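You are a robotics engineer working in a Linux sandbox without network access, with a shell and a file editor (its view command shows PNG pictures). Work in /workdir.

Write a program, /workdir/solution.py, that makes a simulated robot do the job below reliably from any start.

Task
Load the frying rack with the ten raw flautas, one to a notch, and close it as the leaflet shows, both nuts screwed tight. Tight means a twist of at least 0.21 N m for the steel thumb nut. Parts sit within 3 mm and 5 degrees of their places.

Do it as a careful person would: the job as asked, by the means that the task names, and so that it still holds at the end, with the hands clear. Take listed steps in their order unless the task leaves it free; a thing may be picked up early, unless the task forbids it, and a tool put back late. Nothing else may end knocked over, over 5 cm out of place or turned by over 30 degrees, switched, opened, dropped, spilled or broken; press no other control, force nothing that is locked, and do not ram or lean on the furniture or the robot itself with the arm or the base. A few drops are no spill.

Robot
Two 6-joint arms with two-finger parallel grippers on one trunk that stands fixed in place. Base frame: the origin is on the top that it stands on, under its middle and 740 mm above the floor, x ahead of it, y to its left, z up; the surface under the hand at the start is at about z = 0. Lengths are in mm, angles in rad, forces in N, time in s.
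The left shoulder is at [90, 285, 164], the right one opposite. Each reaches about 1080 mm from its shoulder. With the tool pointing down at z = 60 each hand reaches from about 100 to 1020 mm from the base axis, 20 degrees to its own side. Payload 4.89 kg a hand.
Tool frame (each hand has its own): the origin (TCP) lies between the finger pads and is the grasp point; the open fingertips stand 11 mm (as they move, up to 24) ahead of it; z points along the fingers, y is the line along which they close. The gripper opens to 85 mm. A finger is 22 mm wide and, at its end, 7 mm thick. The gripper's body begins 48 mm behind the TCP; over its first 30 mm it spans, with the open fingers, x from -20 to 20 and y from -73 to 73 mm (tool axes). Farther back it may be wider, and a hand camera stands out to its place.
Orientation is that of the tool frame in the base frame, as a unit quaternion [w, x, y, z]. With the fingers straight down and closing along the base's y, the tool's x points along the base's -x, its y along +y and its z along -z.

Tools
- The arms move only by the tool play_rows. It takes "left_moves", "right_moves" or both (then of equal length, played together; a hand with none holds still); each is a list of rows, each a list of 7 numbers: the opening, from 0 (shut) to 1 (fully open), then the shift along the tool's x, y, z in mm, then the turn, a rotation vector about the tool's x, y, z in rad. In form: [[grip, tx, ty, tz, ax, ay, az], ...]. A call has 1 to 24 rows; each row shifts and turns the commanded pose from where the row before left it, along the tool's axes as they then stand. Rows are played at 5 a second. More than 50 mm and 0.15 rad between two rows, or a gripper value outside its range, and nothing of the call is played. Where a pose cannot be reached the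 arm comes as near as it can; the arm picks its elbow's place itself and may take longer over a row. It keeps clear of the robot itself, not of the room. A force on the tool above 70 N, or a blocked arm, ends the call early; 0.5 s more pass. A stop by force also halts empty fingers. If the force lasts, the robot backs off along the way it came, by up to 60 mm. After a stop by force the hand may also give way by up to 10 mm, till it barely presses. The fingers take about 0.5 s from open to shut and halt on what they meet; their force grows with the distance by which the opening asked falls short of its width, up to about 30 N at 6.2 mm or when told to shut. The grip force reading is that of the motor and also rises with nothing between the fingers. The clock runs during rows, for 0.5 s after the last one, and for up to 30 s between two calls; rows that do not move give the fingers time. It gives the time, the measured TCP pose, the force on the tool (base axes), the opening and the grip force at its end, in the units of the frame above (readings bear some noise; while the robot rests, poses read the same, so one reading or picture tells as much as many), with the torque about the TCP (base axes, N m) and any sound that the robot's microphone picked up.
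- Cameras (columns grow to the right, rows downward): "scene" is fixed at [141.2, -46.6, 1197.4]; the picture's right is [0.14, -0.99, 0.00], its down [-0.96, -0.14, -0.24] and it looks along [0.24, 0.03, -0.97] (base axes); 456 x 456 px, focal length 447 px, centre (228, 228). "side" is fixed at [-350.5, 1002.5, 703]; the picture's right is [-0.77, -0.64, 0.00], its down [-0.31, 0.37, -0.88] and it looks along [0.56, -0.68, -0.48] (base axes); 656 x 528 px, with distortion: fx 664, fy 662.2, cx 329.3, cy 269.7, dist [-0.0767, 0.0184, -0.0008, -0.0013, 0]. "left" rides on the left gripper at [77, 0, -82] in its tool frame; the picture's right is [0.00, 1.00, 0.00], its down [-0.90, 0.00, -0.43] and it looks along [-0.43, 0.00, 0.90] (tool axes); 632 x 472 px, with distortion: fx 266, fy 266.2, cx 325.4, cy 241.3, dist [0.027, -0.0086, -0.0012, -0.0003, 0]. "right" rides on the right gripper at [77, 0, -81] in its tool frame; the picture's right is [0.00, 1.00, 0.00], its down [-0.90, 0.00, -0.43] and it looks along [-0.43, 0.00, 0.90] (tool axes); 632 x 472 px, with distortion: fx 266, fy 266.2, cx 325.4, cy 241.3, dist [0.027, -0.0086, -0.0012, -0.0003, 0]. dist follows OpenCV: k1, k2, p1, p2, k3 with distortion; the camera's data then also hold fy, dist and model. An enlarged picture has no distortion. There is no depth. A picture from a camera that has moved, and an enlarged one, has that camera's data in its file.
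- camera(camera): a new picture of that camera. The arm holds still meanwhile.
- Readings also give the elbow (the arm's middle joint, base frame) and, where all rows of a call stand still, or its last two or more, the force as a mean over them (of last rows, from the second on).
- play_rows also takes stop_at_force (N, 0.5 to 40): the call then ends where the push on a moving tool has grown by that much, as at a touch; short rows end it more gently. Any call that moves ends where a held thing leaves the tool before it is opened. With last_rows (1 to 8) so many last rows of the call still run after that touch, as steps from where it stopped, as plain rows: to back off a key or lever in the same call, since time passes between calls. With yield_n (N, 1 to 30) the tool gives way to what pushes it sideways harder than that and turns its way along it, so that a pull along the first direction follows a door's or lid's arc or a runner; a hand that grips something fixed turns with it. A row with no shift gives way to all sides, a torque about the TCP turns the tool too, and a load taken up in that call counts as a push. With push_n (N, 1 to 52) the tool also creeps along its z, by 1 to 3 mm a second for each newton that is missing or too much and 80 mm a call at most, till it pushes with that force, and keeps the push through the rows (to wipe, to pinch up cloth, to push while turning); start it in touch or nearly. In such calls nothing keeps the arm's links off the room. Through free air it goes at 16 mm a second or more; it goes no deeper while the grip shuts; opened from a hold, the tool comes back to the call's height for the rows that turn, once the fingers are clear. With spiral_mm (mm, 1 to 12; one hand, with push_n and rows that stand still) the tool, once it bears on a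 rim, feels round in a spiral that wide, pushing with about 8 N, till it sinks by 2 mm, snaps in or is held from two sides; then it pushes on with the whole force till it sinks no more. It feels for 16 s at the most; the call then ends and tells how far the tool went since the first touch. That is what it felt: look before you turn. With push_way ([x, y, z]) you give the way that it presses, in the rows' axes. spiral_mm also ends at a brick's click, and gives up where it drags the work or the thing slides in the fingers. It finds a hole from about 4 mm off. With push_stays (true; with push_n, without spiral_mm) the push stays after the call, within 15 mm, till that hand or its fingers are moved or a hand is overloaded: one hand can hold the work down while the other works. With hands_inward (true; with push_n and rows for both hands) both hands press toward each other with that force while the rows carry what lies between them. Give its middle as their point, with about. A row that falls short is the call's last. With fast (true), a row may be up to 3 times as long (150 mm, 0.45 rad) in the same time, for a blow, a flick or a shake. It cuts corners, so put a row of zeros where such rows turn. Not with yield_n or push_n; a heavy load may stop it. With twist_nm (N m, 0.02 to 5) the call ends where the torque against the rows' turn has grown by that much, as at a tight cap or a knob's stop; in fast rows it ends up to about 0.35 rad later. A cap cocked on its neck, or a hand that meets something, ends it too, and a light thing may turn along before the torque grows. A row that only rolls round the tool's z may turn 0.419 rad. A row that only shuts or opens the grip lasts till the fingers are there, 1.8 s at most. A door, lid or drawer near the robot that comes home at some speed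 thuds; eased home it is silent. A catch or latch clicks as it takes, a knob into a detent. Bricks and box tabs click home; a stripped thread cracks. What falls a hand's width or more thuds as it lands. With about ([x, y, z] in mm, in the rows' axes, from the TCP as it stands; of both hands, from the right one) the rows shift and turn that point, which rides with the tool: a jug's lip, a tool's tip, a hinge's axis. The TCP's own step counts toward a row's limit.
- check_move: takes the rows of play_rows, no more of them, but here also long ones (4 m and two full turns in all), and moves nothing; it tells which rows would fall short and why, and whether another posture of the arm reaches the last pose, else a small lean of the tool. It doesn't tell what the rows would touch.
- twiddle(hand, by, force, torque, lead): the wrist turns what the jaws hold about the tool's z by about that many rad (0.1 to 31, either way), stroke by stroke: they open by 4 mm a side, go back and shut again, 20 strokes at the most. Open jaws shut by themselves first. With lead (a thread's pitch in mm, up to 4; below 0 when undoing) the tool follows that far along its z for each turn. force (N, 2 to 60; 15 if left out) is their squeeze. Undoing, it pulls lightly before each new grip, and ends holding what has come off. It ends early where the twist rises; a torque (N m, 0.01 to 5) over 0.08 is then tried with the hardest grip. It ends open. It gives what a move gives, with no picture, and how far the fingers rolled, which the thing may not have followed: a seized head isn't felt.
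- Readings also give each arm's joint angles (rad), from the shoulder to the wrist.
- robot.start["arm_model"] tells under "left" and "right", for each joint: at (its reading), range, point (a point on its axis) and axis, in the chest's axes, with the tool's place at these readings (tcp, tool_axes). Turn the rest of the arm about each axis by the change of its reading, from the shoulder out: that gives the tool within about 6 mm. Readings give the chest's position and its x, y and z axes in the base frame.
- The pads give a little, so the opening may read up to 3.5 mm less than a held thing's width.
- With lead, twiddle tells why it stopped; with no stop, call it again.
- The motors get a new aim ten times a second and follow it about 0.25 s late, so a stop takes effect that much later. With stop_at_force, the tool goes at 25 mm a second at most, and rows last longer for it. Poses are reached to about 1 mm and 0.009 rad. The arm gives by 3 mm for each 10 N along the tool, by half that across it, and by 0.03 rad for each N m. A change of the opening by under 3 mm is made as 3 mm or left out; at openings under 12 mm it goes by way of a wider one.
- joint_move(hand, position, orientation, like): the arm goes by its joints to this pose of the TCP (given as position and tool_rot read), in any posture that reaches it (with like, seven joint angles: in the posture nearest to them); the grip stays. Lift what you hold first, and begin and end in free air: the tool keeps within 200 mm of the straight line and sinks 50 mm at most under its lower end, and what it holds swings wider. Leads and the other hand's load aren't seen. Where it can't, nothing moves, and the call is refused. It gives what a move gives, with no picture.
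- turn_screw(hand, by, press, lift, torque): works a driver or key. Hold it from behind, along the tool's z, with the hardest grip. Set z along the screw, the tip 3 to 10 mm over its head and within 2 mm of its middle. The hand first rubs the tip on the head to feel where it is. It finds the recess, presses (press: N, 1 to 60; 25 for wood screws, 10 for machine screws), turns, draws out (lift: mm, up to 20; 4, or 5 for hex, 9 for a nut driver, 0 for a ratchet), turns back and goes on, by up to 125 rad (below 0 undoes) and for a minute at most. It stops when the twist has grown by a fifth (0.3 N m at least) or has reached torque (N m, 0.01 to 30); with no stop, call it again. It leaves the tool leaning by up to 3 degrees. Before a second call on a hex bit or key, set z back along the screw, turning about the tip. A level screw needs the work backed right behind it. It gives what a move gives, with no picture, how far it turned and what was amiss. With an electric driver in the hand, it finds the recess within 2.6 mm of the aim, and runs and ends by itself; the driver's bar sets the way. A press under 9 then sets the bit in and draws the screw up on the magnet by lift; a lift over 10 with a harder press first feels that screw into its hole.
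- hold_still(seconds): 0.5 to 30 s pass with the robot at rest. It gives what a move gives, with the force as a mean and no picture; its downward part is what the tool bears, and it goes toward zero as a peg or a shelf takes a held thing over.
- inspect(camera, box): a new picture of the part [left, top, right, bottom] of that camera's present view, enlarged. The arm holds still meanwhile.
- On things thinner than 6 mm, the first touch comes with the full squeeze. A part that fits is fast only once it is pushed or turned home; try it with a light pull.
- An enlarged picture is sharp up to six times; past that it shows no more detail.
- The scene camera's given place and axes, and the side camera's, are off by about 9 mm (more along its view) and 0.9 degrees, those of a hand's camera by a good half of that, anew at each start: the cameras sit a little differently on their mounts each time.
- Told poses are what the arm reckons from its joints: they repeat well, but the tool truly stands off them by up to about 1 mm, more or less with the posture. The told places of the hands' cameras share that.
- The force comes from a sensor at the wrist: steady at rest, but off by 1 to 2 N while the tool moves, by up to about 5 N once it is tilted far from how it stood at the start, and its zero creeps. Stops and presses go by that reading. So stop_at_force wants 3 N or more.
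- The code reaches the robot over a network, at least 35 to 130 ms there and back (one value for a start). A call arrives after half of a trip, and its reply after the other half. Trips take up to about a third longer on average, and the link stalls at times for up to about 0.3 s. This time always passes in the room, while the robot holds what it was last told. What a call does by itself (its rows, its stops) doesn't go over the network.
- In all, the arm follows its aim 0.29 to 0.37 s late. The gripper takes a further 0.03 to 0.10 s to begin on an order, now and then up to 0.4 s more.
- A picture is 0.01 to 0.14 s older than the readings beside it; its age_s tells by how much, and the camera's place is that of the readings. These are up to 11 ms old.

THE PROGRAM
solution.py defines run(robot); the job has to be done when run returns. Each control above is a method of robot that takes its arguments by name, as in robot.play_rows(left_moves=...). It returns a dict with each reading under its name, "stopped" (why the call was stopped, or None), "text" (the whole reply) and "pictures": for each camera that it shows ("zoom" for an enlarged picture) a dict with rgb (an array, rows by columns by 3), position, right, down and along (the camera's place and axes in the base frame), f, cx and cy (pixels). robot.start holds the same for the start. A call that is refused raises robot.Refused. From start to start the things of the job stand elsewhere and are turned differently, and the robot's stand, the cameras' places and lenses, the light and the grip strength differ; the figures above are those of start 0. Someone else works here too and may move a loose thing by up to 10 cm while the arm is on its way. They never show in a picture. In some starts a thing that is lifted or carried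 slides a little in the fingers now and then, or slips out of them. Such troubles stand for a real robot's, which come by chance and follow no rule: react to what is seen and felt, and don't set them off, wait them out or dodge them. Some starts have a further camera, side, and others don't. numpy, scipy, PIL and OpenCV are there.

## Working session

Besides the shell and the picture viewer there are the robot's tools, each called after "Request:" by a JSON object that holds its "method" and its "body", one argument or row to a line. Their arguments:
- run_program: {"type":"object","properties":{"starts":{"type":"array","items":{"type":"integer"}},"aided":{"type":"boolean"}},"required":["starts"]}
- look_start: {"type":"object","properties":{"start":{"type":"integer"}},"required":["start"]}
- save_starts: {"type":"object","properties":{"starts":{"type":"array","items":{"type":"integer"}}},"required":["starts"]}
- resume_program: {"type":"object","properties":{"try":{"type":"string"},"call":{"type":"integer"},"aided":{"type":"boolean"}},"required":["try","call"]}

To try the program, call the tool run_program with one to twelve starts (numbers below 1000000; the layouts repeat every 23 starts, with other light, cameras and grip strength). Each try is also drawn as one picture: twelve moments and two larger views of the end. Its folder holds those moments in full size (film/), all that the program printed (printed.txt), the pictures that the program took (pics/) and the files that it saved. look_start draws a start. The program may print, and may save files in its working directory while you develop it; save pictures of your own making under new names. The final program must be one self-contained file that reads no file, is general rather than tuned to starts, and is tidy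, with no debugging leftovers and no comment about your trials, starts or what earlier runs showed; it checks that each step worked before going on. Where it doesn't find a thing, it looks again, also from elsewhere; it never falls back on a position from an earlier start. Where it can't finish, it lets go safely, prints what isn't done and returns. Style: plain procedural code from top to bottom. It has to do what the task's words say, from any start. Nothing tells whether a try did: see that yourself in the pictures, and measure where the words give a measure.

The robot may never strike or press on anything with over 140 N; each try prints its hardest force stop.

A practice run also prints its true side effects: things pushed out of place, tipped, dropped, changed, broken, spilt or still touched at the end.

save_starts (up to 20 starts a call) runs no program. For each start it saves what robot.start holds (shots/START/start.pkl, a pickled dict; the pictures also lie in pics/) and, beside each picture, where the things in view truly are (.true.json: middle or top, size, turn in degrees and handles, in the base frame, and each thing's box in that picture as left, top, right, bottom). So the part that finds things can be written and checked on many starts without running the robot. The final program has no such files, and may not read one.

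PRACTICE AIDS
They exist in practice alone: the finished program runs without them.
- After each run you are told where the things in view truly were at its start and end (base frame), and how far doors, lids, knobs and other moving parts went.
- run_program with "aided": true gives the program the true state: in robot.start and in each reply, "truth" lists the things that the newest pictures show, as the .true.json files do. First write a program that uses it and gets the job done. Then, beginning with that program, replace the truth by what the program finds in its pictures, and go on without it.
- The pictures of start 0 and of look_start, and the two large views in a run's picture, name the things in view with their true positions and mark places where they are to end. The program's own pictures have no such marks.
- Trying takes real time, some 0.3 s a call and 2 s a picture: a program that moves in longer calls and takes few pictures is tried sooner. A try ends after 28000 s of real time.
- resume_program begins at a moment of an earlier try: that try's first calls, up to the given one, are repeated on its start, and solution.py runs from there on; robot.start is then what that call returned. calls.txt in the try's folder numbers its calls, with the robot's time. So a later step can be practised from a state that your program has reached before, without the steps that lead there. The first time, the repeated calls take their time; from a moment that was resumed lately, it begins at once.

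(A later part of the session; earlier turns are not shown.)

```bash
cd /workdir; ls; wc -l src/*; cat src/a_*.py src/b_*.py
```

```text
bird.py
br.sh
build.py
cal1.py
dev.py
ed.py
hooks.py
lg.sh
meas.py
mont.py
ortho.py
pics
res.py
runs
shots
show.py
solution.py
src
src_old1
src_old2
src_old3
start0
stress.py
surv.py
truth.py
v
xlib.py
   90 src/a_geo.py
  150 src/b_shapes.py
  258 src/c_arms.py
  270 src/d_vision.py
  340 src/e_find.py
  569 src/f_job.py
 1677 total
"""Loads the frying rack with ten flautas and closes it in the leaflet's order.

Lengths are in mm and angles in rad. A frame is a 4 x 4 matrix, in the base frame unless its name says otherwise.
"""
import functools
import itertools

import cv2
import numpy as np
from scipy import ndimage
from scipy.optimize import least_squares
from scipy.spatial import cKDTree
from scipy.spatial.transform import Rotation

S = {}  # all that is known about the robot and the things on the table


class GiveUp(Exception):
    """The job can't go on; the message tells why."""


class Setback(Exception):
    """A step went wrong in a way that a new attempt may mend."""


# ---------------------------------------------------------------- frames

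def shift(x=0.0, y=0.0, z=0.0):
    T = np.eye(4)
    T[:3, 3] = x, y, z
    return T


def turn(x=0.0, y=0.0, z=0.0):
    T = np.eye(4)
    T[:3, :3] = Rotation.from_rotvec([x, y, z]).as_matrix()
    return T


def inverse(T):
    return np.linalg.inv(T)


def apply(T, points):
    return np.asarray(points, float) @ T[:3, :3].T + T[:3, 3]


def rotvec(T):
    return Rotation.from_matrix(T[:3, :3]).as_rotvec()


def heading(T):
    return np.arctan2(T[1, 0], T[0, 0])


def wrap(angle, period=2 * np.pi):
    return (angle + period / 2) % period - period / 2


def norm(v):
    return np.linalg.norm(v, axis=-1)


def unit(v):
    return v / np.maximum(norm(v), 1e-9)[..., None]


def place_of(part):
    return part["frame"][:3, 3]


def flat(x, y, z, yaw=0.0):
    return shift(x, y, z) @ turn(z=yaw)


DOWN = turn(y=np.pi)


def pointing(position, yaw, pitch=0.0):
    """A tool frame with the fingers down. At yaw 0 the camera is on the robot's side; pitch raises the camera."""
    return flat(*position, yaw) @ DOWN @ turn(y=pitch)


def lean_and_yaw(T):
    """Splits a tool's orientation into a yaw and the lean (a rotation vector) that follows it."""
    axis = np.cross([0, 0, -1.0], T[:3, 2])
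    lean = unit(axis) * np.arctan2(norm(axis), -T[2, 2])
    return lean, heading(turn(*-lean) @ T @ DOWN)


# ---------------------------------------------------------------- shapes
# A shape is a list of solids. A part is a dict with its kind (the name of its shape) and its frame.

def box(x0, x1, y0, y1, z0, z1, seen=True):
    """A block; seen tells whether its edges are looked for in pictures."""
    low, high = np.array([x0, y0, z0], float), np.array([x1, y1, z1], float)
    return dict(frame=shift(*(low + high) / 2), half=abs(high - low) / 2, round=False, seen=seen, holes=[])


def rod(frame, radius, z0, z1, bore=0.0, seen=True):
    """A round bar along the z of a frame, with the radius of its bore."""
    return dict(frame=frame @ shift(z=(z0 + z1) / 2), half=np.array([radius, radius, abs(z1 - z0) / 2]),
                round=True, seen=seen, holes=[(0, 0, bore)] if bore else [])


def drilled(solid, holes):
    x0, y0 = solid["frame"][:2, 3]
    return dict(solid, holes=[(x - x0, y - y0, radius) for x, y, radius in holes])


def teeth(z0, z1, seen):
    """The teeth between the notches: blocks with narrower tops, of which only the upper faces are looked for."""
    spans = [(x - 7.5, x + 7.5, 3) for x in (-60.75, -20.25, 20.25, 60.75)] + [(-106, -93.75, 2), (93.75, 106, 2)]
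    blocks = [box(x0, x1, y - 3, y + 3, z0, z1 - 4.5, seen=False) for x0, x1, _ in spans for y in (-RAIL, RAIL)]
    return blocks + [dict(box(x0 + cut, x1 - cut, y - 3, y + 3, z1 - 4.5, z1, seen and cut == 3), sides=False)
                     for x0, x1, cut in spans for y in (-RAIL, RAIL)]


def plate_frame():
    ends = [drilled(box(s * 108, s * 136, -45, 45, 0, 8), [(s * POST, 0, 5)]) for s in (-1, 1)]
    return ends + [box(-110, 110, y - w, y + w, 0, 8) for y, w in ((-RAIL, 3), (0, 7), (RAIL, 3))]


POST, POST_TOP, RAIL, ROD_PITCH = 122.0, 117.0, 42.0, 20.7
NOTCHES = (-81.0, -40.5, 0.0, 40.5, 81.0)
DOTS = np.array([(11.5 * i, 14.0 * j, 8.0) for i in range(-8, 9) for j in range(-2, 3)])
ALONG_X, ALONG_Y = turn(y=np.pi / 2), turn(x=np.pi / 2)
SHAPES = {
    "base": [drilled(box(-138, 138, -60, 60, 0, 8), [(x, y, 2.25) for x, y, _ in DOTS])]
    + [box(-101, 101, y - 3, y + 3, 8, 13, seen=False) for y in (-RAIL, RAIL)] + teeth(13, 27, False)
    + [rod(shift(x), 11, 8, 13.5) for x in (-POST, POST)]
    + [dict(rod(shift(x), 3.9, 13.5, POST_TOP - 2), ends=False) for x in (-POST, POST)]
    + [dict(rod(shift(x), 3.05, POST_TOP - 0.5, POST_TOP), sides=False) for x in (-POST, POST)],
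    "tier": plate_frame() + teeth(8, 21, True),
    "grid": plate_frame() + [rod(shift(ROD_PITCH * i, 0, 4) @ ALONG_Y, 1.5, -40, 40) for i in range(-4, 5)],
    "handle": [drilled(box(-136, 136, -12.5, 12.5, 0, 5), [(-POST, 0, 5), (POST, 0, 5)]),
               dict(rod(shift(z=76) @ ALONG_X, 8.9, -38, 38), ends=False),
               dict(rod(shift(z=76) @ ALONG_X, 6.7, -40, 40), sides=False),
               rod(shift(z=76) @ ALONG_X, 3, -55, 55, seen=False)]
    + [rod(shift(x), 3, 5, 76, seen=False) for x in (-55, 55)],
    "tray": [box(-143.5, 143.5, -148.5, 148.5, 0, 8)]
    + [dict(box(-105, 105, y - 4, y + 4, 8, 20), sides=False) for y in (-84.5, 84.5)],
    "board": [box(-143.5, 143.5, -124, 124, 0, 8)],
    "spacer": [rod(np.eye(4), 11, -15, 15, bore=4.5)],
    "nut": [rod(np.eye(4), 13.75, -6, 6, bore=4.3), rod(np.eye(4), 9, -14, -6, bore=4.3)],
    "flauta": [rod(ALONG_X, 12, -66, 66)],
}


def solids_of(parts):
    return [dict(solid, frame=part["frame"] @ solid["frame"])
            for part in parts for solid in part.get("shape", SHAPES[part["kind"]])]


def solids_but(*left_out):
    return solids_of(part for part in S["parts"] if not any(part is other for other in left_out))


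def within(solid, points):
    """Points in the solid's own frame."""
    return (points - solid["frame"][:3, 3]) @ solid["frame"][:3, :3]


def distance(solid, points):
    """How far the points lie outside a solid; below 0 inside it."""
    p = abs(within(solid, points))
    if solid["round"]:
        d = np.stack([np.hypot(p[..., 0], p[..., 1]), p[..., 2]], -1) - solid["half"][1:]
    else:
        d = p - solid["half"]
    return norm(np.maximum(d, 0)) + np.minimum(d.max(-1), 0)


def hidden(points, eye, solids, margin=-0.3):
    """Which points can't be seen from the eye; the solids count as grown by the margin."""
    out = np.zeros(len(points), bool)
    for solid in solids:
        start, half = within(solid, eye), solid["half"] + margin
        way = within(solid, points) - start + 1e-9
        a, b = (-half - start) / way, (half - start) / way
        enter, leave = np.minimum(a, b).max(1), np.maximum(a, b).min(1)
        if solid["round"]:
            square = (way[:, :2] ** 2).sum(1)
            nearest = -way[:, :2] @ start[:2] / square
            depth = np.sqrt(np.maximum(nearest ** 2 + (half[0] ** 2 - start[:2] @ start[:2]) / square, 0))
            enter, leave = np.maximum(enter, nearest - depth), np.minimum(leave, nearest + depth)
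        out |= (enter < leave) & (enter < 1) & (leave > 0)
    return out


def line(a, b, step):
    n = max(int(norm(b - a) / step), 3)
    return a + (np.arange(n)[:, None] + 0.5) / n * (b - a), np.tile(unit(b - a), (n, 1))


def circle(centre, radius, step):
    n = max(int(2 * np.pi * radius / step), 6)
    angle = np.arange(n) * 2 * np.pi / n
    cos, sin, zero = np.cos(angle), np.sin(angle), np.zeros(n)
    return centre + radius * np.stack([cos, sin, zero], 1), np.stack([-sin, cos, zero], 1)


def solid_edges(solid, eye, step):
    """The edges of one solid that face the eye, as pairs of points and their directions, in the solid's frame."""
    eye, half, edges = within(solid, eye), solid["half"], []
    for side in (-1, 1):
        face_shows = side * eye[2] > half[2]
        if face_shows:
            edges += [circle([x, y, side * half[2]], r, step / 2) for x, y, r in solid["holes"]]
        if solid["round"]:
            points, ways = circle([0, 0, side * half[2]], half[0], step * 0.7)
            shows = face_shows | (points[:, :2] @ eye[:2] > half[0] ** 2) & solid.get("sides", True)
            if solid.get("ends", True):
                edges.append((points[shows], ways[shows]))
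            if solid.get("sides", True) and norm(eye[:2]) > half[0] + 0.12 * abs(eye[2]):
                angle = np.arctan2(eye[1], eye[0]) + side * np.arccos(half[0] / norm(eye[:2]))
                middle = half[0] * np.array([np.cos(angle), np.sin(angle), 0])
                edges.append(line(middle - [0, 0, half[2]], middle + [0, 0, half[2]], step))
    if not solid["round"]:
        for axis, signs in itertools.product(range(3), itertools.product((-1, 1), repeat=2)):
            corner = np.insert(signs, axis, 0)
            if (corner * eye > half).any() and half[axis] > 5 if solid.get("sides", True) else corner[2] > 0:
                reach = np.eye(3)[axis] * half
                edges.append(line(corner * half - reach, corner * half + reach, step))
    return edges


def outline(part, eye, step, others=()):
    """Points on the edges of a part that show from the eye, and the edges' directions there."""
    solids, points, ways = solids_of([part]), [], []
    for solid in solids:
        if solid["seen"]:
            p, w = map(np.concatenate, zip(*solid_edges(solid, eye, step), np.zeros((2, 0, 3))))
            p = apply(solid["frame"], p)
            free = np.all([distance(other, p) > 0.3 for other in solids if other is not solid] + [p[:, 2] > -99], 0)
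            points.append(p[free])
            ways.append(w[free] @ solid["frame"][:3, :3].T)
    points, ways = np.concatenate(points), np.concatenate(ways)
    shows = ~hidden(points, eye, solids + list(others))
    return points[shows], ways[shows]
```

```bash
cd /workdir; cat src/c_*.py src/d_*.py
```

```text
# ---------------------------------------------------------------- the arms
SIDE = {"right": 1.0, "left": -1.0}
FULL_OPENING = 85.0
WRIST_TO_TCP, WRIST_OUT, WRIST_SIDE = 242.0, 100.0, 133.5
CAMERA = shift(77, 0, -82) @ turn(y=-0.444) @ turn(z=np.pi / 2)  # as told, in the tool's frame
TABLE = box(-500, 1500, -1500, 1500, -100, 0)
BACK_WALL = dict(box(0, 400, -1500, 1500, -300, 900), frame=shift(515) @ turn(y=0.47) @ shift(200, 0, 300))
CAMERA_POLE = box(-200, 55, -110, 110, 0, 1200)
RACK_ROOM = box(60, 600, -350, 400, 0, POST_TOP)


def call(name, **arguments):
    try:
        reply = getattr(S["robot"], name)(**arguments)
    except S["robot"].Refused as refusal:
        raise Setback("%s was refused: %s" % (name, refusal))
    if "left_position" in reply:
        S["reading"] = reply
    if S["held"]:
        S["held"]["frame"] = tool() @ S["held"]["in hand"]
    return reply


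def reading(name):
    """A reading of the hand that is at work."""
    return np.array(S["reading"][S["hand"] + "_" + name], float)


def tool():
    return shift(*reading("position")) @ turn(*Rotation.from_quat(np.roll(reading("tool_rot"), -1)).as_rotvec())


def shoulder():
    return S["shoulders"][S["hand"]]


def posture(T):
    """The arm's swing and the wrist's roll at a tool frame, and the wrist's joints; None where it can't get there."""
    mirror = np.array([1, SIDE[S["hand"]], 1])
    along, across = T[:3, 2] * mirror, T[:3, 1] * mirror * mirror[1]
    wrist = (T[:3, 3] - shoulder()) * mirror - WRIST_TO_TCP * along
    if norm(wrist[:2]) < WRIST_SIDE + 25:
        return None
    swing = np.arctan2(wrist[1], wrist[0]) - np.arcsin(WRIST_SIDE / norm(wrist[:2]))
    side = np.array([-np.sin(swing), np.cos(swing), 0])
    axis = unit(np.cross(along, side))
    zero = unit(side - along * (side @ along))
    roll = np.arctan2(np.cross(zero, across) @ along, zero @ across)
    joints = np.array([wrist, wrist - WRIST_OUT * axis, wrist - WRIST_OUT * axis - WRIST_SIDE * side])
    if abs(roll) > 2.95 or not 145 < norm(joints[2]) < 800:
        return None
    return swing, roll, shoulder() + joints * mirror


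def fingertip(width):
    return np.interp(width, [20, 26, 38, 60, 85], [24, 23.4, 22, 18.5, 11])


def fingers(width):
    """The gripper as far as its camera sees it, in the tool's frame."""
    tip, y = fingertip(width), width / 2
    steps = [(11, y, y + 7, tip - 7, tip), (11, y, y + 13.5, tip - 28, tip - 7), (11, y, y + 19, tip - 37, tip - 28),
             (20, 7, y + 30, tip - 48, tip - 37), (20, 7, y / 2 + 46, -40, tip - 48), (20, 7, y / 4 + 62, -75, -40)]
    return [box(-x, x, s * y0, s * y1, z0, z1) for x, y0, y1, z0, z1 in steps for s in (-1, 1)]


def skin(solids, step):
    """Points all over the surface of solids."""
    points = []
    for solid in solids:
        half = solid["half"]
        p = np.stack(np.meshgrid(*[np.linspace(-h, h, int(2 * h / step) + 2) for h in half]), -1).reshape(-1, 3)
        p = p[(abs(p) > half - 0.01).any(1)]
        if solid["round"]:
            p[:, :2] = unit(p[:, :2]) * abs(p[:, :2]).max(1)[:, None]
        points.append(apply(solid["frame"], p))
    return np.concatenate(points)


@functools.lru_cache(None)
def hand_skin(width):
    palm = [box(-30, 30, -40, 40, -95, -48)]
    body = [rod(np.eye(4), 42, -200, -95), box(62, 102, -22, 22, -112, -77), box(30, 80, -16, 16, -126, -100)]
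    return np.concatenate([skin(fingers(width)[:6], 4), skin(fingers(width)[6:] + palm, 6), skin(body, 11)])


@functools.lru_cache(None)
def kind_skin(kind):
    return skin(SHAPES[kind], 5 if kind in ("spacer", "nut", "flauta") else 9)


def part_skin(part):
    return apply(part["frame"], kind_skin(part["kind"]))


def gap(points, solids, most=30.0):
    """The least distance between points and solids, up to most."""
    tree = cKDTree(points) if len(solids) > 12 else None
    for solid in solids:
        near = points
        if tree and norm(solid["half"]) < 200:
            near = points[tree.query_ball_point(solid["frame"][:3, 3], max(norm(solid["half"]) + most, 0))]
        if len(near):
            most = min(most, distance(solid, near).min())
    return most


def obstacles(*left_out):
    """The solids of all that the hand may hit, the table first."""
    feet = [rod(shift(x, y), 68, 0, 230) for x, y, _ in S["shoulders"].values()]
    return [TABLE, BACK_WALL, CAMERA_POLE] + feet + solids_but(S["held"], *left_out)


def clearance(T, width, solids, loaded=False):
    """How far the hand, its wrist and maybe its load keep from solids at a tool frame; below 0 if they hit or the
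    arm can't get there."""
    arm, points = posture(T), hand_skin(round(width))
    if arm is None:
        return -99.0
    if loaded and S["held"]:
        points = np.concatenate([points, apply(S["held"]["in hand"], kind_skin(S["held"]["kind"]))])
    return min(gap(apply(T, points), solids), gap(arm[2], solids, 92.0) - 62)


def path(start, end, step):
    """Tool frames along a straight way that bends round the arm's own foot and keeps the wrist from winding up."""
    def frame(share):
        p = a + share * (b - a)
        p[:2] *= max(1.0, min(norm(a[:2]), norm(b[:2])) / norm(p[:2]))
        return shift(*shoulder() + p) @ turn(*lean0 + share * (lean1 - lean0)) @ turn(z=yaw0 + share * swing) @ DOWN

    (lean0, yaw0), (lean1, yaw1) = lean_and_yaw(start), lean_and_yaw(end)
    arms = posture(start), posture(end)
    about = SIDE[S["hand"]] * (arms[1][0] - arms[0][0] - arms[1][1] + arms[0][1]) if all(arms) else 0.0
    swing = about + wrap(yaw1 - yaw0 - about)
    a, b = start[:3, 3] - shoulder(), end[:3, 3] - shoulder()
    frames = [frame(share) for share in np.linspace(0, 1, 25)]
    steps = [inverse(T) @ after for T, after in zip(frames, frames[1:])]
    n = int(np.ceil(len(steps) * max(max(norm(T[:3, 3]), 320 * norm(rotvec(T))) for T in steps) / step - 0.01))
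    return [frame(i / n) for i in range(1, n + 1)]


def route(stations, step):
    stations = [aim()] + list(stations)
    return [frame for a, b in zip(stations, stations[1:]) for frame in path(a, b, step)]


def aim():
    """The tool frame that the arm was last told to take; the one that it reads strays a little from it."""
    return S["aim"].setdefault(S["hand"], tool())


def reckon(share):
    """Brings the aim nearer to the reading by a share, or onto it where the two can't belong together."""
    error = inverse(aim()) @ tool()
    if norm(error[:3, 3]) > 2.2 or norm(rotvec(error)) > 0.02:
        share = 1.0
    S["aim"][S["hand"]] = aim() @ shift(*share * error[:3, 3]) @ turn(*share * rotvec(error))


def rows_for(frames):
    steps = [inverse(a) @ b for a, b in zip([aim()] + frames, frames)]
    grip = S["opening"][S["hand"]] / FULL_OPENING
    return [[grip, *map(float, step[:3, 3]), *map(float, rotvec(step))] for step in steps]


def play(frames, **options):
    """Moves the hand through frames, one to a row. Gives whether a force stopped it."""
    frames, stopped = frames + (frames[-1:] or [aim()]), False
    while frames and not stopped:
        batch, frames = frames[:24], frames[24:]
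        way = unit(batch[-1][:3, 3] - aim()[:3, 3])
        reply = call("play_rows", **{S["hand"] + "_moves": rows_for(batch)}, **options)
        stopped, short = bool(reply["stopped"]), tool()[:3, 3] - batch[-1][:3, 3]
        S["aim"][S["hand"]] = shift(*way * (way @ short)) @ batch[-1] if stopped else batch[-1]
        if stopped:
            reckon(0.0)
        elif norm(short) > 7 or any("out of reach" in key for key in reply):
            reckon(1.0)
            raise Setback("the arm can't get where it was sent")
    if S["held"] and not holds(S["held"]):
        raise Setback("the %s left the fingers" % S["held"]["kind"])
    return stopped


def move(*stations):
    """Moves the hand through free air, straight from station to station."""
    for _ in range(2):
        if play(route(stations, 30.0 if S["held"] else 44.0)):
            raise Setback("the hand was stopped on its way")
        reckon(0.4)
        if norm(tool()[:3, 3] - stations[-1][:3, 3]) < 3:
            return
        stations = stations[-1:]
    raise Setback("the hand didn't get where it was sent")


def raised(T, z):
    return shift(z=max(z - T[2, 3], 0)) @ T


def passes(*stations):
    """Whether the arm, with the fingers as they now stand, gets through these tool frames clear of the robot itself."""
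    frames = route(stations, 100.0)
    frames = frames[::-(len(frames) // 25 + 1)][::-1]
    return not frames or not any(
        "fall short" in key for key in call("check_move", **{S["hand"] + "_moves": rows_for(frames)}))


def reachable(*stations):
    """Whether the hand gets to these tool frames by a high way."""
    return passes(raised(aim(), 230), raised(stations[0], 230), *stations)


def travel(goal):
    """Moves the hand to a tool frame by the lowest way that is clear, wherever the rack may have got to."""
    start, solids, tight = aim(), obstacles() + [RACK_ROOM], []
    open_air = pointing([400, -300 * SIDE[S["hand"]], 330], 0)
    heights = [z for z in range(70, 440, 20) if z > min(start[2, 3], goal[2, 3], 420) - 20]
    for z, via in [(z, []) for z in heights] + [(230, [open_air])]:
        way, least = [raised(start, z), *via, raised(goal, z)], 30.0
        for T in way[:1] + [T for a, b in zip(way, way[1:]) for T in path(a, b, 35.0)]:
            least = min(least, clearance(T, S["opening"][S["hand"]], solids, loaded=True))
            if least < 0:
                break
        if least <= 15:
            tight.append((least + z / 1000, way))
        elif passes(*way, goal):
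            return move(*way, goal)
    for _, way in sorted(tight, key=lambda entry: -entry[0]):
        if way[0][2, 3] > 200 and passes(*way, goal):
            return move(*way, goal)
    raise Setback("the hand has no clear way")


def feel(goal, force, step=5.0):
    """Moves the hand to a tool frame close by, in short steps. Gives whether it met something with that force."""
    return play(route([goal], step), stop_at_force=force)


def set_opening(width):
    S["opening"][S["hand"]] = float(width)
    call("play_rows", **{S["hand"] + "_moves": [[width / FULL_OPENING, 0, 0, 0, 0, 0, 0]] * 2})


def park(wide=False):
    """Takes the hand aside; wide swings the whole arm out of the other one's way."""
    side = SIDE[S["hand"]]
    goal = pointing([190, -820 * side, 350], -1.3 * side) if wide else pointing([430, -480 * side, 330], 0)
    if norm(tool()[:3, 3] - goal[:3, 3]) > 10:
        travel(goal)


def use(hand, wide=False):
    """Puts a hand to work, with the other one out of its way."""
    S["hand"] = "left" if hand == "right" else "right"
    park(wide)
    S["hand"] = hand
# ---------------------------------------------------------------- pictures
# A picture is a dict with rgb, the camera's frame, f, its centre, and the edges found in it.
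BINS = 12


def camera_frame(T):
    return T @ CAMERA @ S["mount"][S["hand"]]


def shoot(points, margin):
    """An enlarged picture from the hand's camera that shows these points with a margin round them."""
    points = apply(inverse(camera_frame(tool())), np.reshape(points, (-1, 3)))
    lens, depth = S["lens"][S["hand"]], np.maximum(points[:, 2:], 40.0)
    low = ((points[:, :2] - margin) * lens["f"] / depth).min(0)
    high = ((points[:, :2] + margin) * lens["f"] / depth).max(0)
    size = np.array(lens["rgb"].shape[1::-1])
    half = size * np.clip(max((high - low) / size), 1 / 6, 1) / 2
    middle = np.clip((low + high) / 2 + [lens["cx"], lens["cy"]], half, size - half)
    corners = [int(round(v)) for v in (*middle - half, *middle + half)]
    zoom = call("inspect", camera=S["hand"], box=corners)["pictures"]["zoom"]
    axes = Rotation.from_matrix(np.column_stack([zoom["right"], zoom["down"], zoom["along"]]))
    T = shift(*reading("position")) @ turn(*axes.as_rotvec()) @ turn(*-rotvec(CAMERA))
    hands = [dict(solid, frame=T @ solid["frame"], half=solid["half"] + 1) for solid in fingers(reading("width"))]
    return dict(rgb=zoom["rgb"], tool=T, frame=camera_frame(T), f=zoom["f"], hands=hands,
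                centre=np.array([zoom["cx"], zoom["cy"]]) - 0.5)


def project(picture, points):
    p = apply(inverse(picture["frame"]), points)
    return picture["centre"] + picture["f"] * p[..., :2] / np.maximum(p[..., 2:], 1.0)


def on_level(picture, pixels, z):
    """Where the rays through pixels meet the level z."""
    eye = picture["frame"][:3, 3]
    rays = np.insert((pixels - picture["centre"]) / picture["f"], 2, 1.0, axis=-1) @ picture["frame"][:3, :3].T
    return eye + rays * (z - eye[2]) / np.minimum(rays[..., 2:], -1e-3)


def in_view(picture, pixels, border=3):
    return ((pixels > border) & (pixels < np.array(picture["rgb"].shape[1::-1]) - 1 - border)).all(-1)


def sample(image, pixels):
    pixels = np.float32(pixels).reshape(1, -1, 2)
    rows = [cv2.remap(image, pixels[:, i:i + 30000], None, cv2.INTER_LINEAR, borderMode=cv2.BORDER_REPLICATE)[0]
            for i in range(0, pixels.shape[1], 30000)]
    return np.concatenate(rows)


def yellowness(rgb):
    return np.minimum(rgb[..., 0], rgb[..., 1]) - rgb[..., 2]


def find_edges(image, light, blur, contrast):
    """Points on the edges in an image, finer than a pixel, and the directions in which the edges run."""
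    image, light = cv2.GaussianBlur(image, (0, 0), blur), cv2.GaussianBlur(light, (0, 0), 1.2 + blur)
    gx, gy = cv2.Sobel(image, -1, 1, 0) / 8, cv2.Sobel(image, -1, 0, 1) / 8
    xx, yy, xy = (gx * gx).mean(2), (gy * gy).mean(2), (gx * gy).mean(2)
    strength = np.sqrt((xx + yy + np.hypot(xx - yy, 2 * xy)) / 2)
    noise = np.percentile(strength[(light > 5) & (light < 245)], 35)
    v, u = np.nonzero(strength > np.maximum(2.3 * noise, contrast * light / 2.5 / np.hypot(blur, 1)))
    angle = np.arctan2(2 * xy[v, u], (xx - yy)[v, u]) / 2
    pixels, across = np.stack([u, v], 1), np.stack([np.cos(angle), np.sin(angle)], 1)
    before, here, after = sample(strength, pixels - across), strength[v, u], sample(strength, pixels + across)
    beside = np.minimum(*(sample(strength, pixels + side * 3.5 * blur * across) for side in (-1, 1)))
    peak = (here > before) & (here >= after) & (here - beside > 1.6 * noise) & (here > 1.6 * beside)
    offset = (after - before)[peak] / (4 * here - 2 * before - 2 * after)[peak]
    return pixels[peak] + offset[:, None] * across[peak], across[peak] @ [[0, 1], [-1, 0]]


def bin_of(ways):
    return np.int32(np.round(np.arctan2(ways[..., 1], ways[..., 0]) / np.pi * BINS)) % BINS


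def edge_gaps(pixels, ways, size):
    """For each direction an image of how far the nearest edge that runs that way is."""
    pixels = np.int32(np.round(pixels))
    inside = ((pixels >= 0) & (pixels < size)).all(1)
    (u, v), angle = pixels[inside].T, np.arctan2(ways[inside, 1], ways[inside, 0]) / np.pi * BINS
    blank = np.ones((BINS, size[1], size[0]), np.uint8)
    for near in (-0.6, 0, 0.6):
        blank[np.int32(np.round(angle + near)) % BINS, v, u] = 0
    return np.stack([np.minimum(cv2.distanceTransform(b, cv2.DIST_L2, 3), 999) for b in blank])


def keyed(pixels, ways):
    """Edge points with their directions as further coordinates, so that nearness takes both."""
    return np.column_stack([pixels, 3 * (ways[:, 0] ** 2 - ways[:, 1] ** 2), 6 * ways[:, 0] * ways[:, 1]])


def edges(picture, part):
    """The edges of a picture that suit a part; they are worked out once. Where the picture names known things, their
    edges are left out."""
    name = "dough edges" if part["kind"] == "flauta" else "edges"
    if name not in picture:
        rgb, size = np.float32(picture["rgb"]), pixel_size(picture, place_of(part))
        light = rgb.mean(2)
        if name == "edges":
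            pixels, ways = find_edges(rgb, light, 0.8, 0.04)
        else:
            pixels, ways = find_edges(np.dstack([yellowness(rgb), 0.35 * light]), light + 40, np.clip(1.1 / size, 1, 4), 0.07)
        for thing in picture.get("known", ()):
            known, runs = trace(picture, *outline(thing, picture["frame"][:3, 3], 1.5, solids_but(thing)))
            strange = cKDTree(keyed(size * known, runs)).query(keyed(size * pixels, ways))[0] > 1.8
            pixels, ways = pixels[strange], ways[strange]
        picture[name] = dict(pixels=pixels, ways=ways, tree=cKDTree(keyed(pixels, ways)),
                             gaps=edge_gaps(pixels, ways, picture["rgb"].shape[1::-1]))
    return picture[name]


def pixel_size(picture, point):
    return max(apply(inverse(picture["frame"]), point)[2], 40.0) / picture["f"]


def seen_outline(picture, part, others):
    """The part's outline, as far as it should show in a picture."""
    step = STEP.get(part["kind"], 3.5)
    points, ways = outline(part, picture["frame"][:3, 3], step, list(others) + picture["hands"])
    shows = in_view(picture, project(picture, points))
    return points[shows], ways[shows]


def trace(picture, points, ways):
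    pixels = project(picture, points)
    return pixels, unit(project(picture, points + 0.1 * ways) - pixels)


def match(picture, part, points, ways):
    """For points of an outline: the way across it in the picture, and how many pixels that way the nearest edge lies."""
    pixels, runs = trace(picture, points, ways)
    found, across = edges(picture, part), runs @ [[0, -1], [1, 0]]
    nearest = found["tree"].query(keyed(pixels, runs))[1]
    step = found["pixels"][nearest] - pixels
    miss = (step * across).sum(1)
    alike = abs((found["ways"][nearest] * runs).sum(1)) > 0.9
    return across, np.where(alike & (abs((step * runs).sum(1)) < 1.5 + abs(miss) / 2), miss, 999.0)


def leeway(picture, part):
    """How many pixels an edge may lie off the part's outline."""
    return max(0.8, part.get("play", ROUGHNESS.get(part["kind"], 0.25)) / pixel_size(picture, place_of(part)))


def likeness(picture, part, others=()):
    """The share of the part's outline that a picture shows; edges of all directions have to show."""
    points, ways = seen_outline(picture, part, others)
    if len(points) < 12:
        return 0.0
    across, miss = match(picture, part, points, ways)
    shown = np.exp(-(miss / leeway(picture, part) / 1.7) ** 2)
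    length = norm(project(picture, points + ways) - project(picture, points))
    angles = np.arange(8) * np.pi / 8
    weights = length * (np.stack([np.cos(angles), np.sin(angles)], 1) @ across.T) ** 6
    worst = min((weights @ shown + 0.5 * length.mean()) / (weights.sum(1) + length.mean()))
    score = np.sqrt(worst * (length @ shown) / length.sum())
    return float(score * coloured(picture, part, others) if part["kind"] in ("flauta", "tray", "board") else score)


def coloured(picture, part, others):
    """The share of a part's top that has its colour in a picture: the dough's, the tray's red, the board's green or
    the grey of metal."""
    kind, eye = part["kind"], picture["frame"][:3, 3]
    if kind == "flauta":
        points = apply(part["frame"], [[x, 0, 0] for x in range(-60, 61, 4)])
        points = points + 12 * unit(eye - points)
    elif kind in ("tray", "board"):
        points = apply(part["frame"], [[x, y, 8] for x in range(-135, 136, 15) for y in range(-120, 121, 20)])
    else:
        points = apply(part["frame"], 0.8 * kind_skin(kind))
        points = points[points[:, 2] > points[:, 2].max() - 4]
    points = points[~hidden(points, eye, list(others) + picture["hands"], 0.5)]
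    pixels = project(picture, points)[in_view(picture, project(picture, points))]
    if not len(pixels):
        return 0.0
    colours = sample(picture["rgb"], pixels).astype(float)
    red, green, _ = colours.T
    tests = {"flauta": (yellowness(colours) > 0.1 * red) & (red > 0.97 * green), "tray": red > 1.45 * green,
             "board": green > 1.12 * red}
    return np.mean(tests.get(kind, np.ptp(colours, axis=1) < 0.3 * (colours.max(1) + 15)))


def nudged(frame, about, change):
    """A frame shifted and turned by six numbers along and round the axes of another."""
    return about @ shift(*change[:3]) @ turn(*change[3:]) @ inverse(about) @ frame


def slopes(picture, points, about, slack):
    """How far the points move in the picture for each of the six nudges, by its slack."""
    pixels = project(picture, points)
    return np.stack([project(picture, apply(nudged(np.eye(4), about, 0.01 * change), points)) - pixels
                     for change in np.diag(slack)], -1) * 100


def fit(part, pictures, slack, about=None, others=()):
    """Moves a part till its outline lies on the edges in the pictures. Slack is how far it may be off, along and
    round the axes of the frame about (the base's axes at the part if left out). Gives the part with its likeness."""
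    about = shift(*part["frame"][:3, 3]) if about is None else about
    slack, change, random = np.array(slack, float), np.zeros(6), np.random.default_rng(0)
    views = [(p, *seen_outline(p, part, others)) for p in pictures]
    views = [view for view in views if len(view[1]) >= 12]
    if not views:
        return dict(part, likeness=0.0)
    linear = []
    for picture, points, ways in views:
        some = random.permutation(len(points))[:250]
        pixels, runs = trace(picture, points[some], ways[some])
        linear.append((picture, pixels, bin_of(runs), slopes(picture, points[some], about, slack)))
    guesses = np.zeros((1, 6))
    for spread in (1.0, 0.45, 0.2, 0.09):
        guesses = np.repeat(guesses, 600 // len(guesses), 0)
        guesses[1:] += random.normal(0, spread, (len(guesses) - 1, 6)) * (slack > 0)
        worth = -0.004 * (guesses ** 2).sum(1)
        for picture, pixels, bins, slope in linear:
            gaps, size = edges(picture, part)["gaps"], np.array(picture["rgb"].shape[1::-1]) - 1
            u, v = np.int32(np.clip(pixels[:, :, None] + slope @ guesses.T + 0.5, 0, size[:, None])).transpose(1, 0, 2)
            width = max(leeway(picture, part), 0.25 * spread * np.sqrt((slope ** 2).sum((1, 2)).mean()))
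            worth += (1 / (1 + (gaps[bins[:, None], v, u] / width) ** 2)).mean(0) / len(linear)
        guesses = guesses[np.argsort(-worth)[:12]]
    change = guesses[0]
    for width in (3.0, 2.0, 1.5, 1.0, 1.0, 1.0, 1.0):
        moved = dict(part, frame=nudged(part["frame"], about, change * slack))
        normal, pull = np.eye(6), -change
        for picture, _, _ in views:
            points, ways = seen_outline(picture, moved, others)
            if len(points):
                across, miss = match(picture, part, points, ways)
                rows = np.einsum("ij,ijk->ik", across, slopes(picture, points, about, slack))
                allowed = leeway(picture, part)
                weight = np.exp(-(miss / allowed / width / 1.7) ** 2) / allowed ** 2 / 4
                normal, pull = normal + (rows.T * weight) @ rows, pull + (rows.T * weight) @ miss
        change = change + np.linalg.solve(normal, pull)
    part = dict(part, frame=nudged(part["frame"], about, change * slack))
    return dict(part, likeness=min(likeness(picture, part, others) for picture, _, _ in views))


def sweep(picture, guesses, reach, count):
    """Slides parts that all stand at one spot over the level, by up to reach. Gives the places that suit the picture
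    best, as parts with a rough likeness."""
    kind, middle = guesses[0]["kind"], guesses[0]["frame"][:3, 3]
    size = max(norm(s["frame"][:3, 3]) + norm(s["half"]) for s in SHAPES[kind])
    cell = 2.0 if size > 100 else 1.0
    n, pad, level = int(reach / cell), int((size + 30) / cell), middle[2] + LEVEL.get(kind, 0)
    corner = middle[:2] - (n + pad) * cell

    def flattened(pixels, runs):
        spots = on_level(picture, pixels, level)[:, :2]
        return (spots - corner) / cell, unit(on_level(picture, pixels + runs, level)[:, :2] - spots)

    found = edges(picture, guesses[0])
    gaps = edge_gaps(*flattened(found["pixels"], found["ways"]), (2 * (n + pad) + 1,) * 2)
    nearness = np.uint16(40 * np.exp(-(gaps / 1.8) ** 2))
    best, which = np.zeros((2 * n + 1,) * 2), np.zeros((2 * n + 1,) * 2, int)
    for k, guess in enumerate(guesses):
        cells, runs = flattened(*trace(picture, *outline(guess, picture["frame"][:3, 3], 2.5 * STEP.get(kind, 3.5))))
        total = np.zeros(best.shape, np.uint16)
        for (u, v), b in zip(np.clip(np.int32(np.round(cells)) - n, 0, 2 * pad), bin_of(runs)):
            total += nearness[b, v:v + 2 * n + 1, u:u + 2 * n + 1]
        share = total / (40 * len(cells))
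        which[share > best] = k
        best = np.maximum(best, share)
    v, u = np.nonzero(best == ndimage.maximum_filter(best, int(11 / cell)))
    return [dict(guesses[which[v[i], u[i]]], likeness=best[v[i], u[i]],
                 frame=shift((u[i] - n) * cell, (v[i] - n) * cell) @ guesses[which[v[i], u[i]]]["frame"])
            for i in np.argsort(-best[v, u])[:count]]


STEP = {"spacer": 1.5, "nut": 1.5, "flauta": 2.5}  # between the points of an outline
ROUGHNESS = {"flauta": 1.7, "nut": 0.3}  # how far true edges stray from the shape
LEVEL = {"base": 8, "board": 8, "tier": 8, "grid": 8, "handle": 5}  # the height of most edges in the part's frame
```

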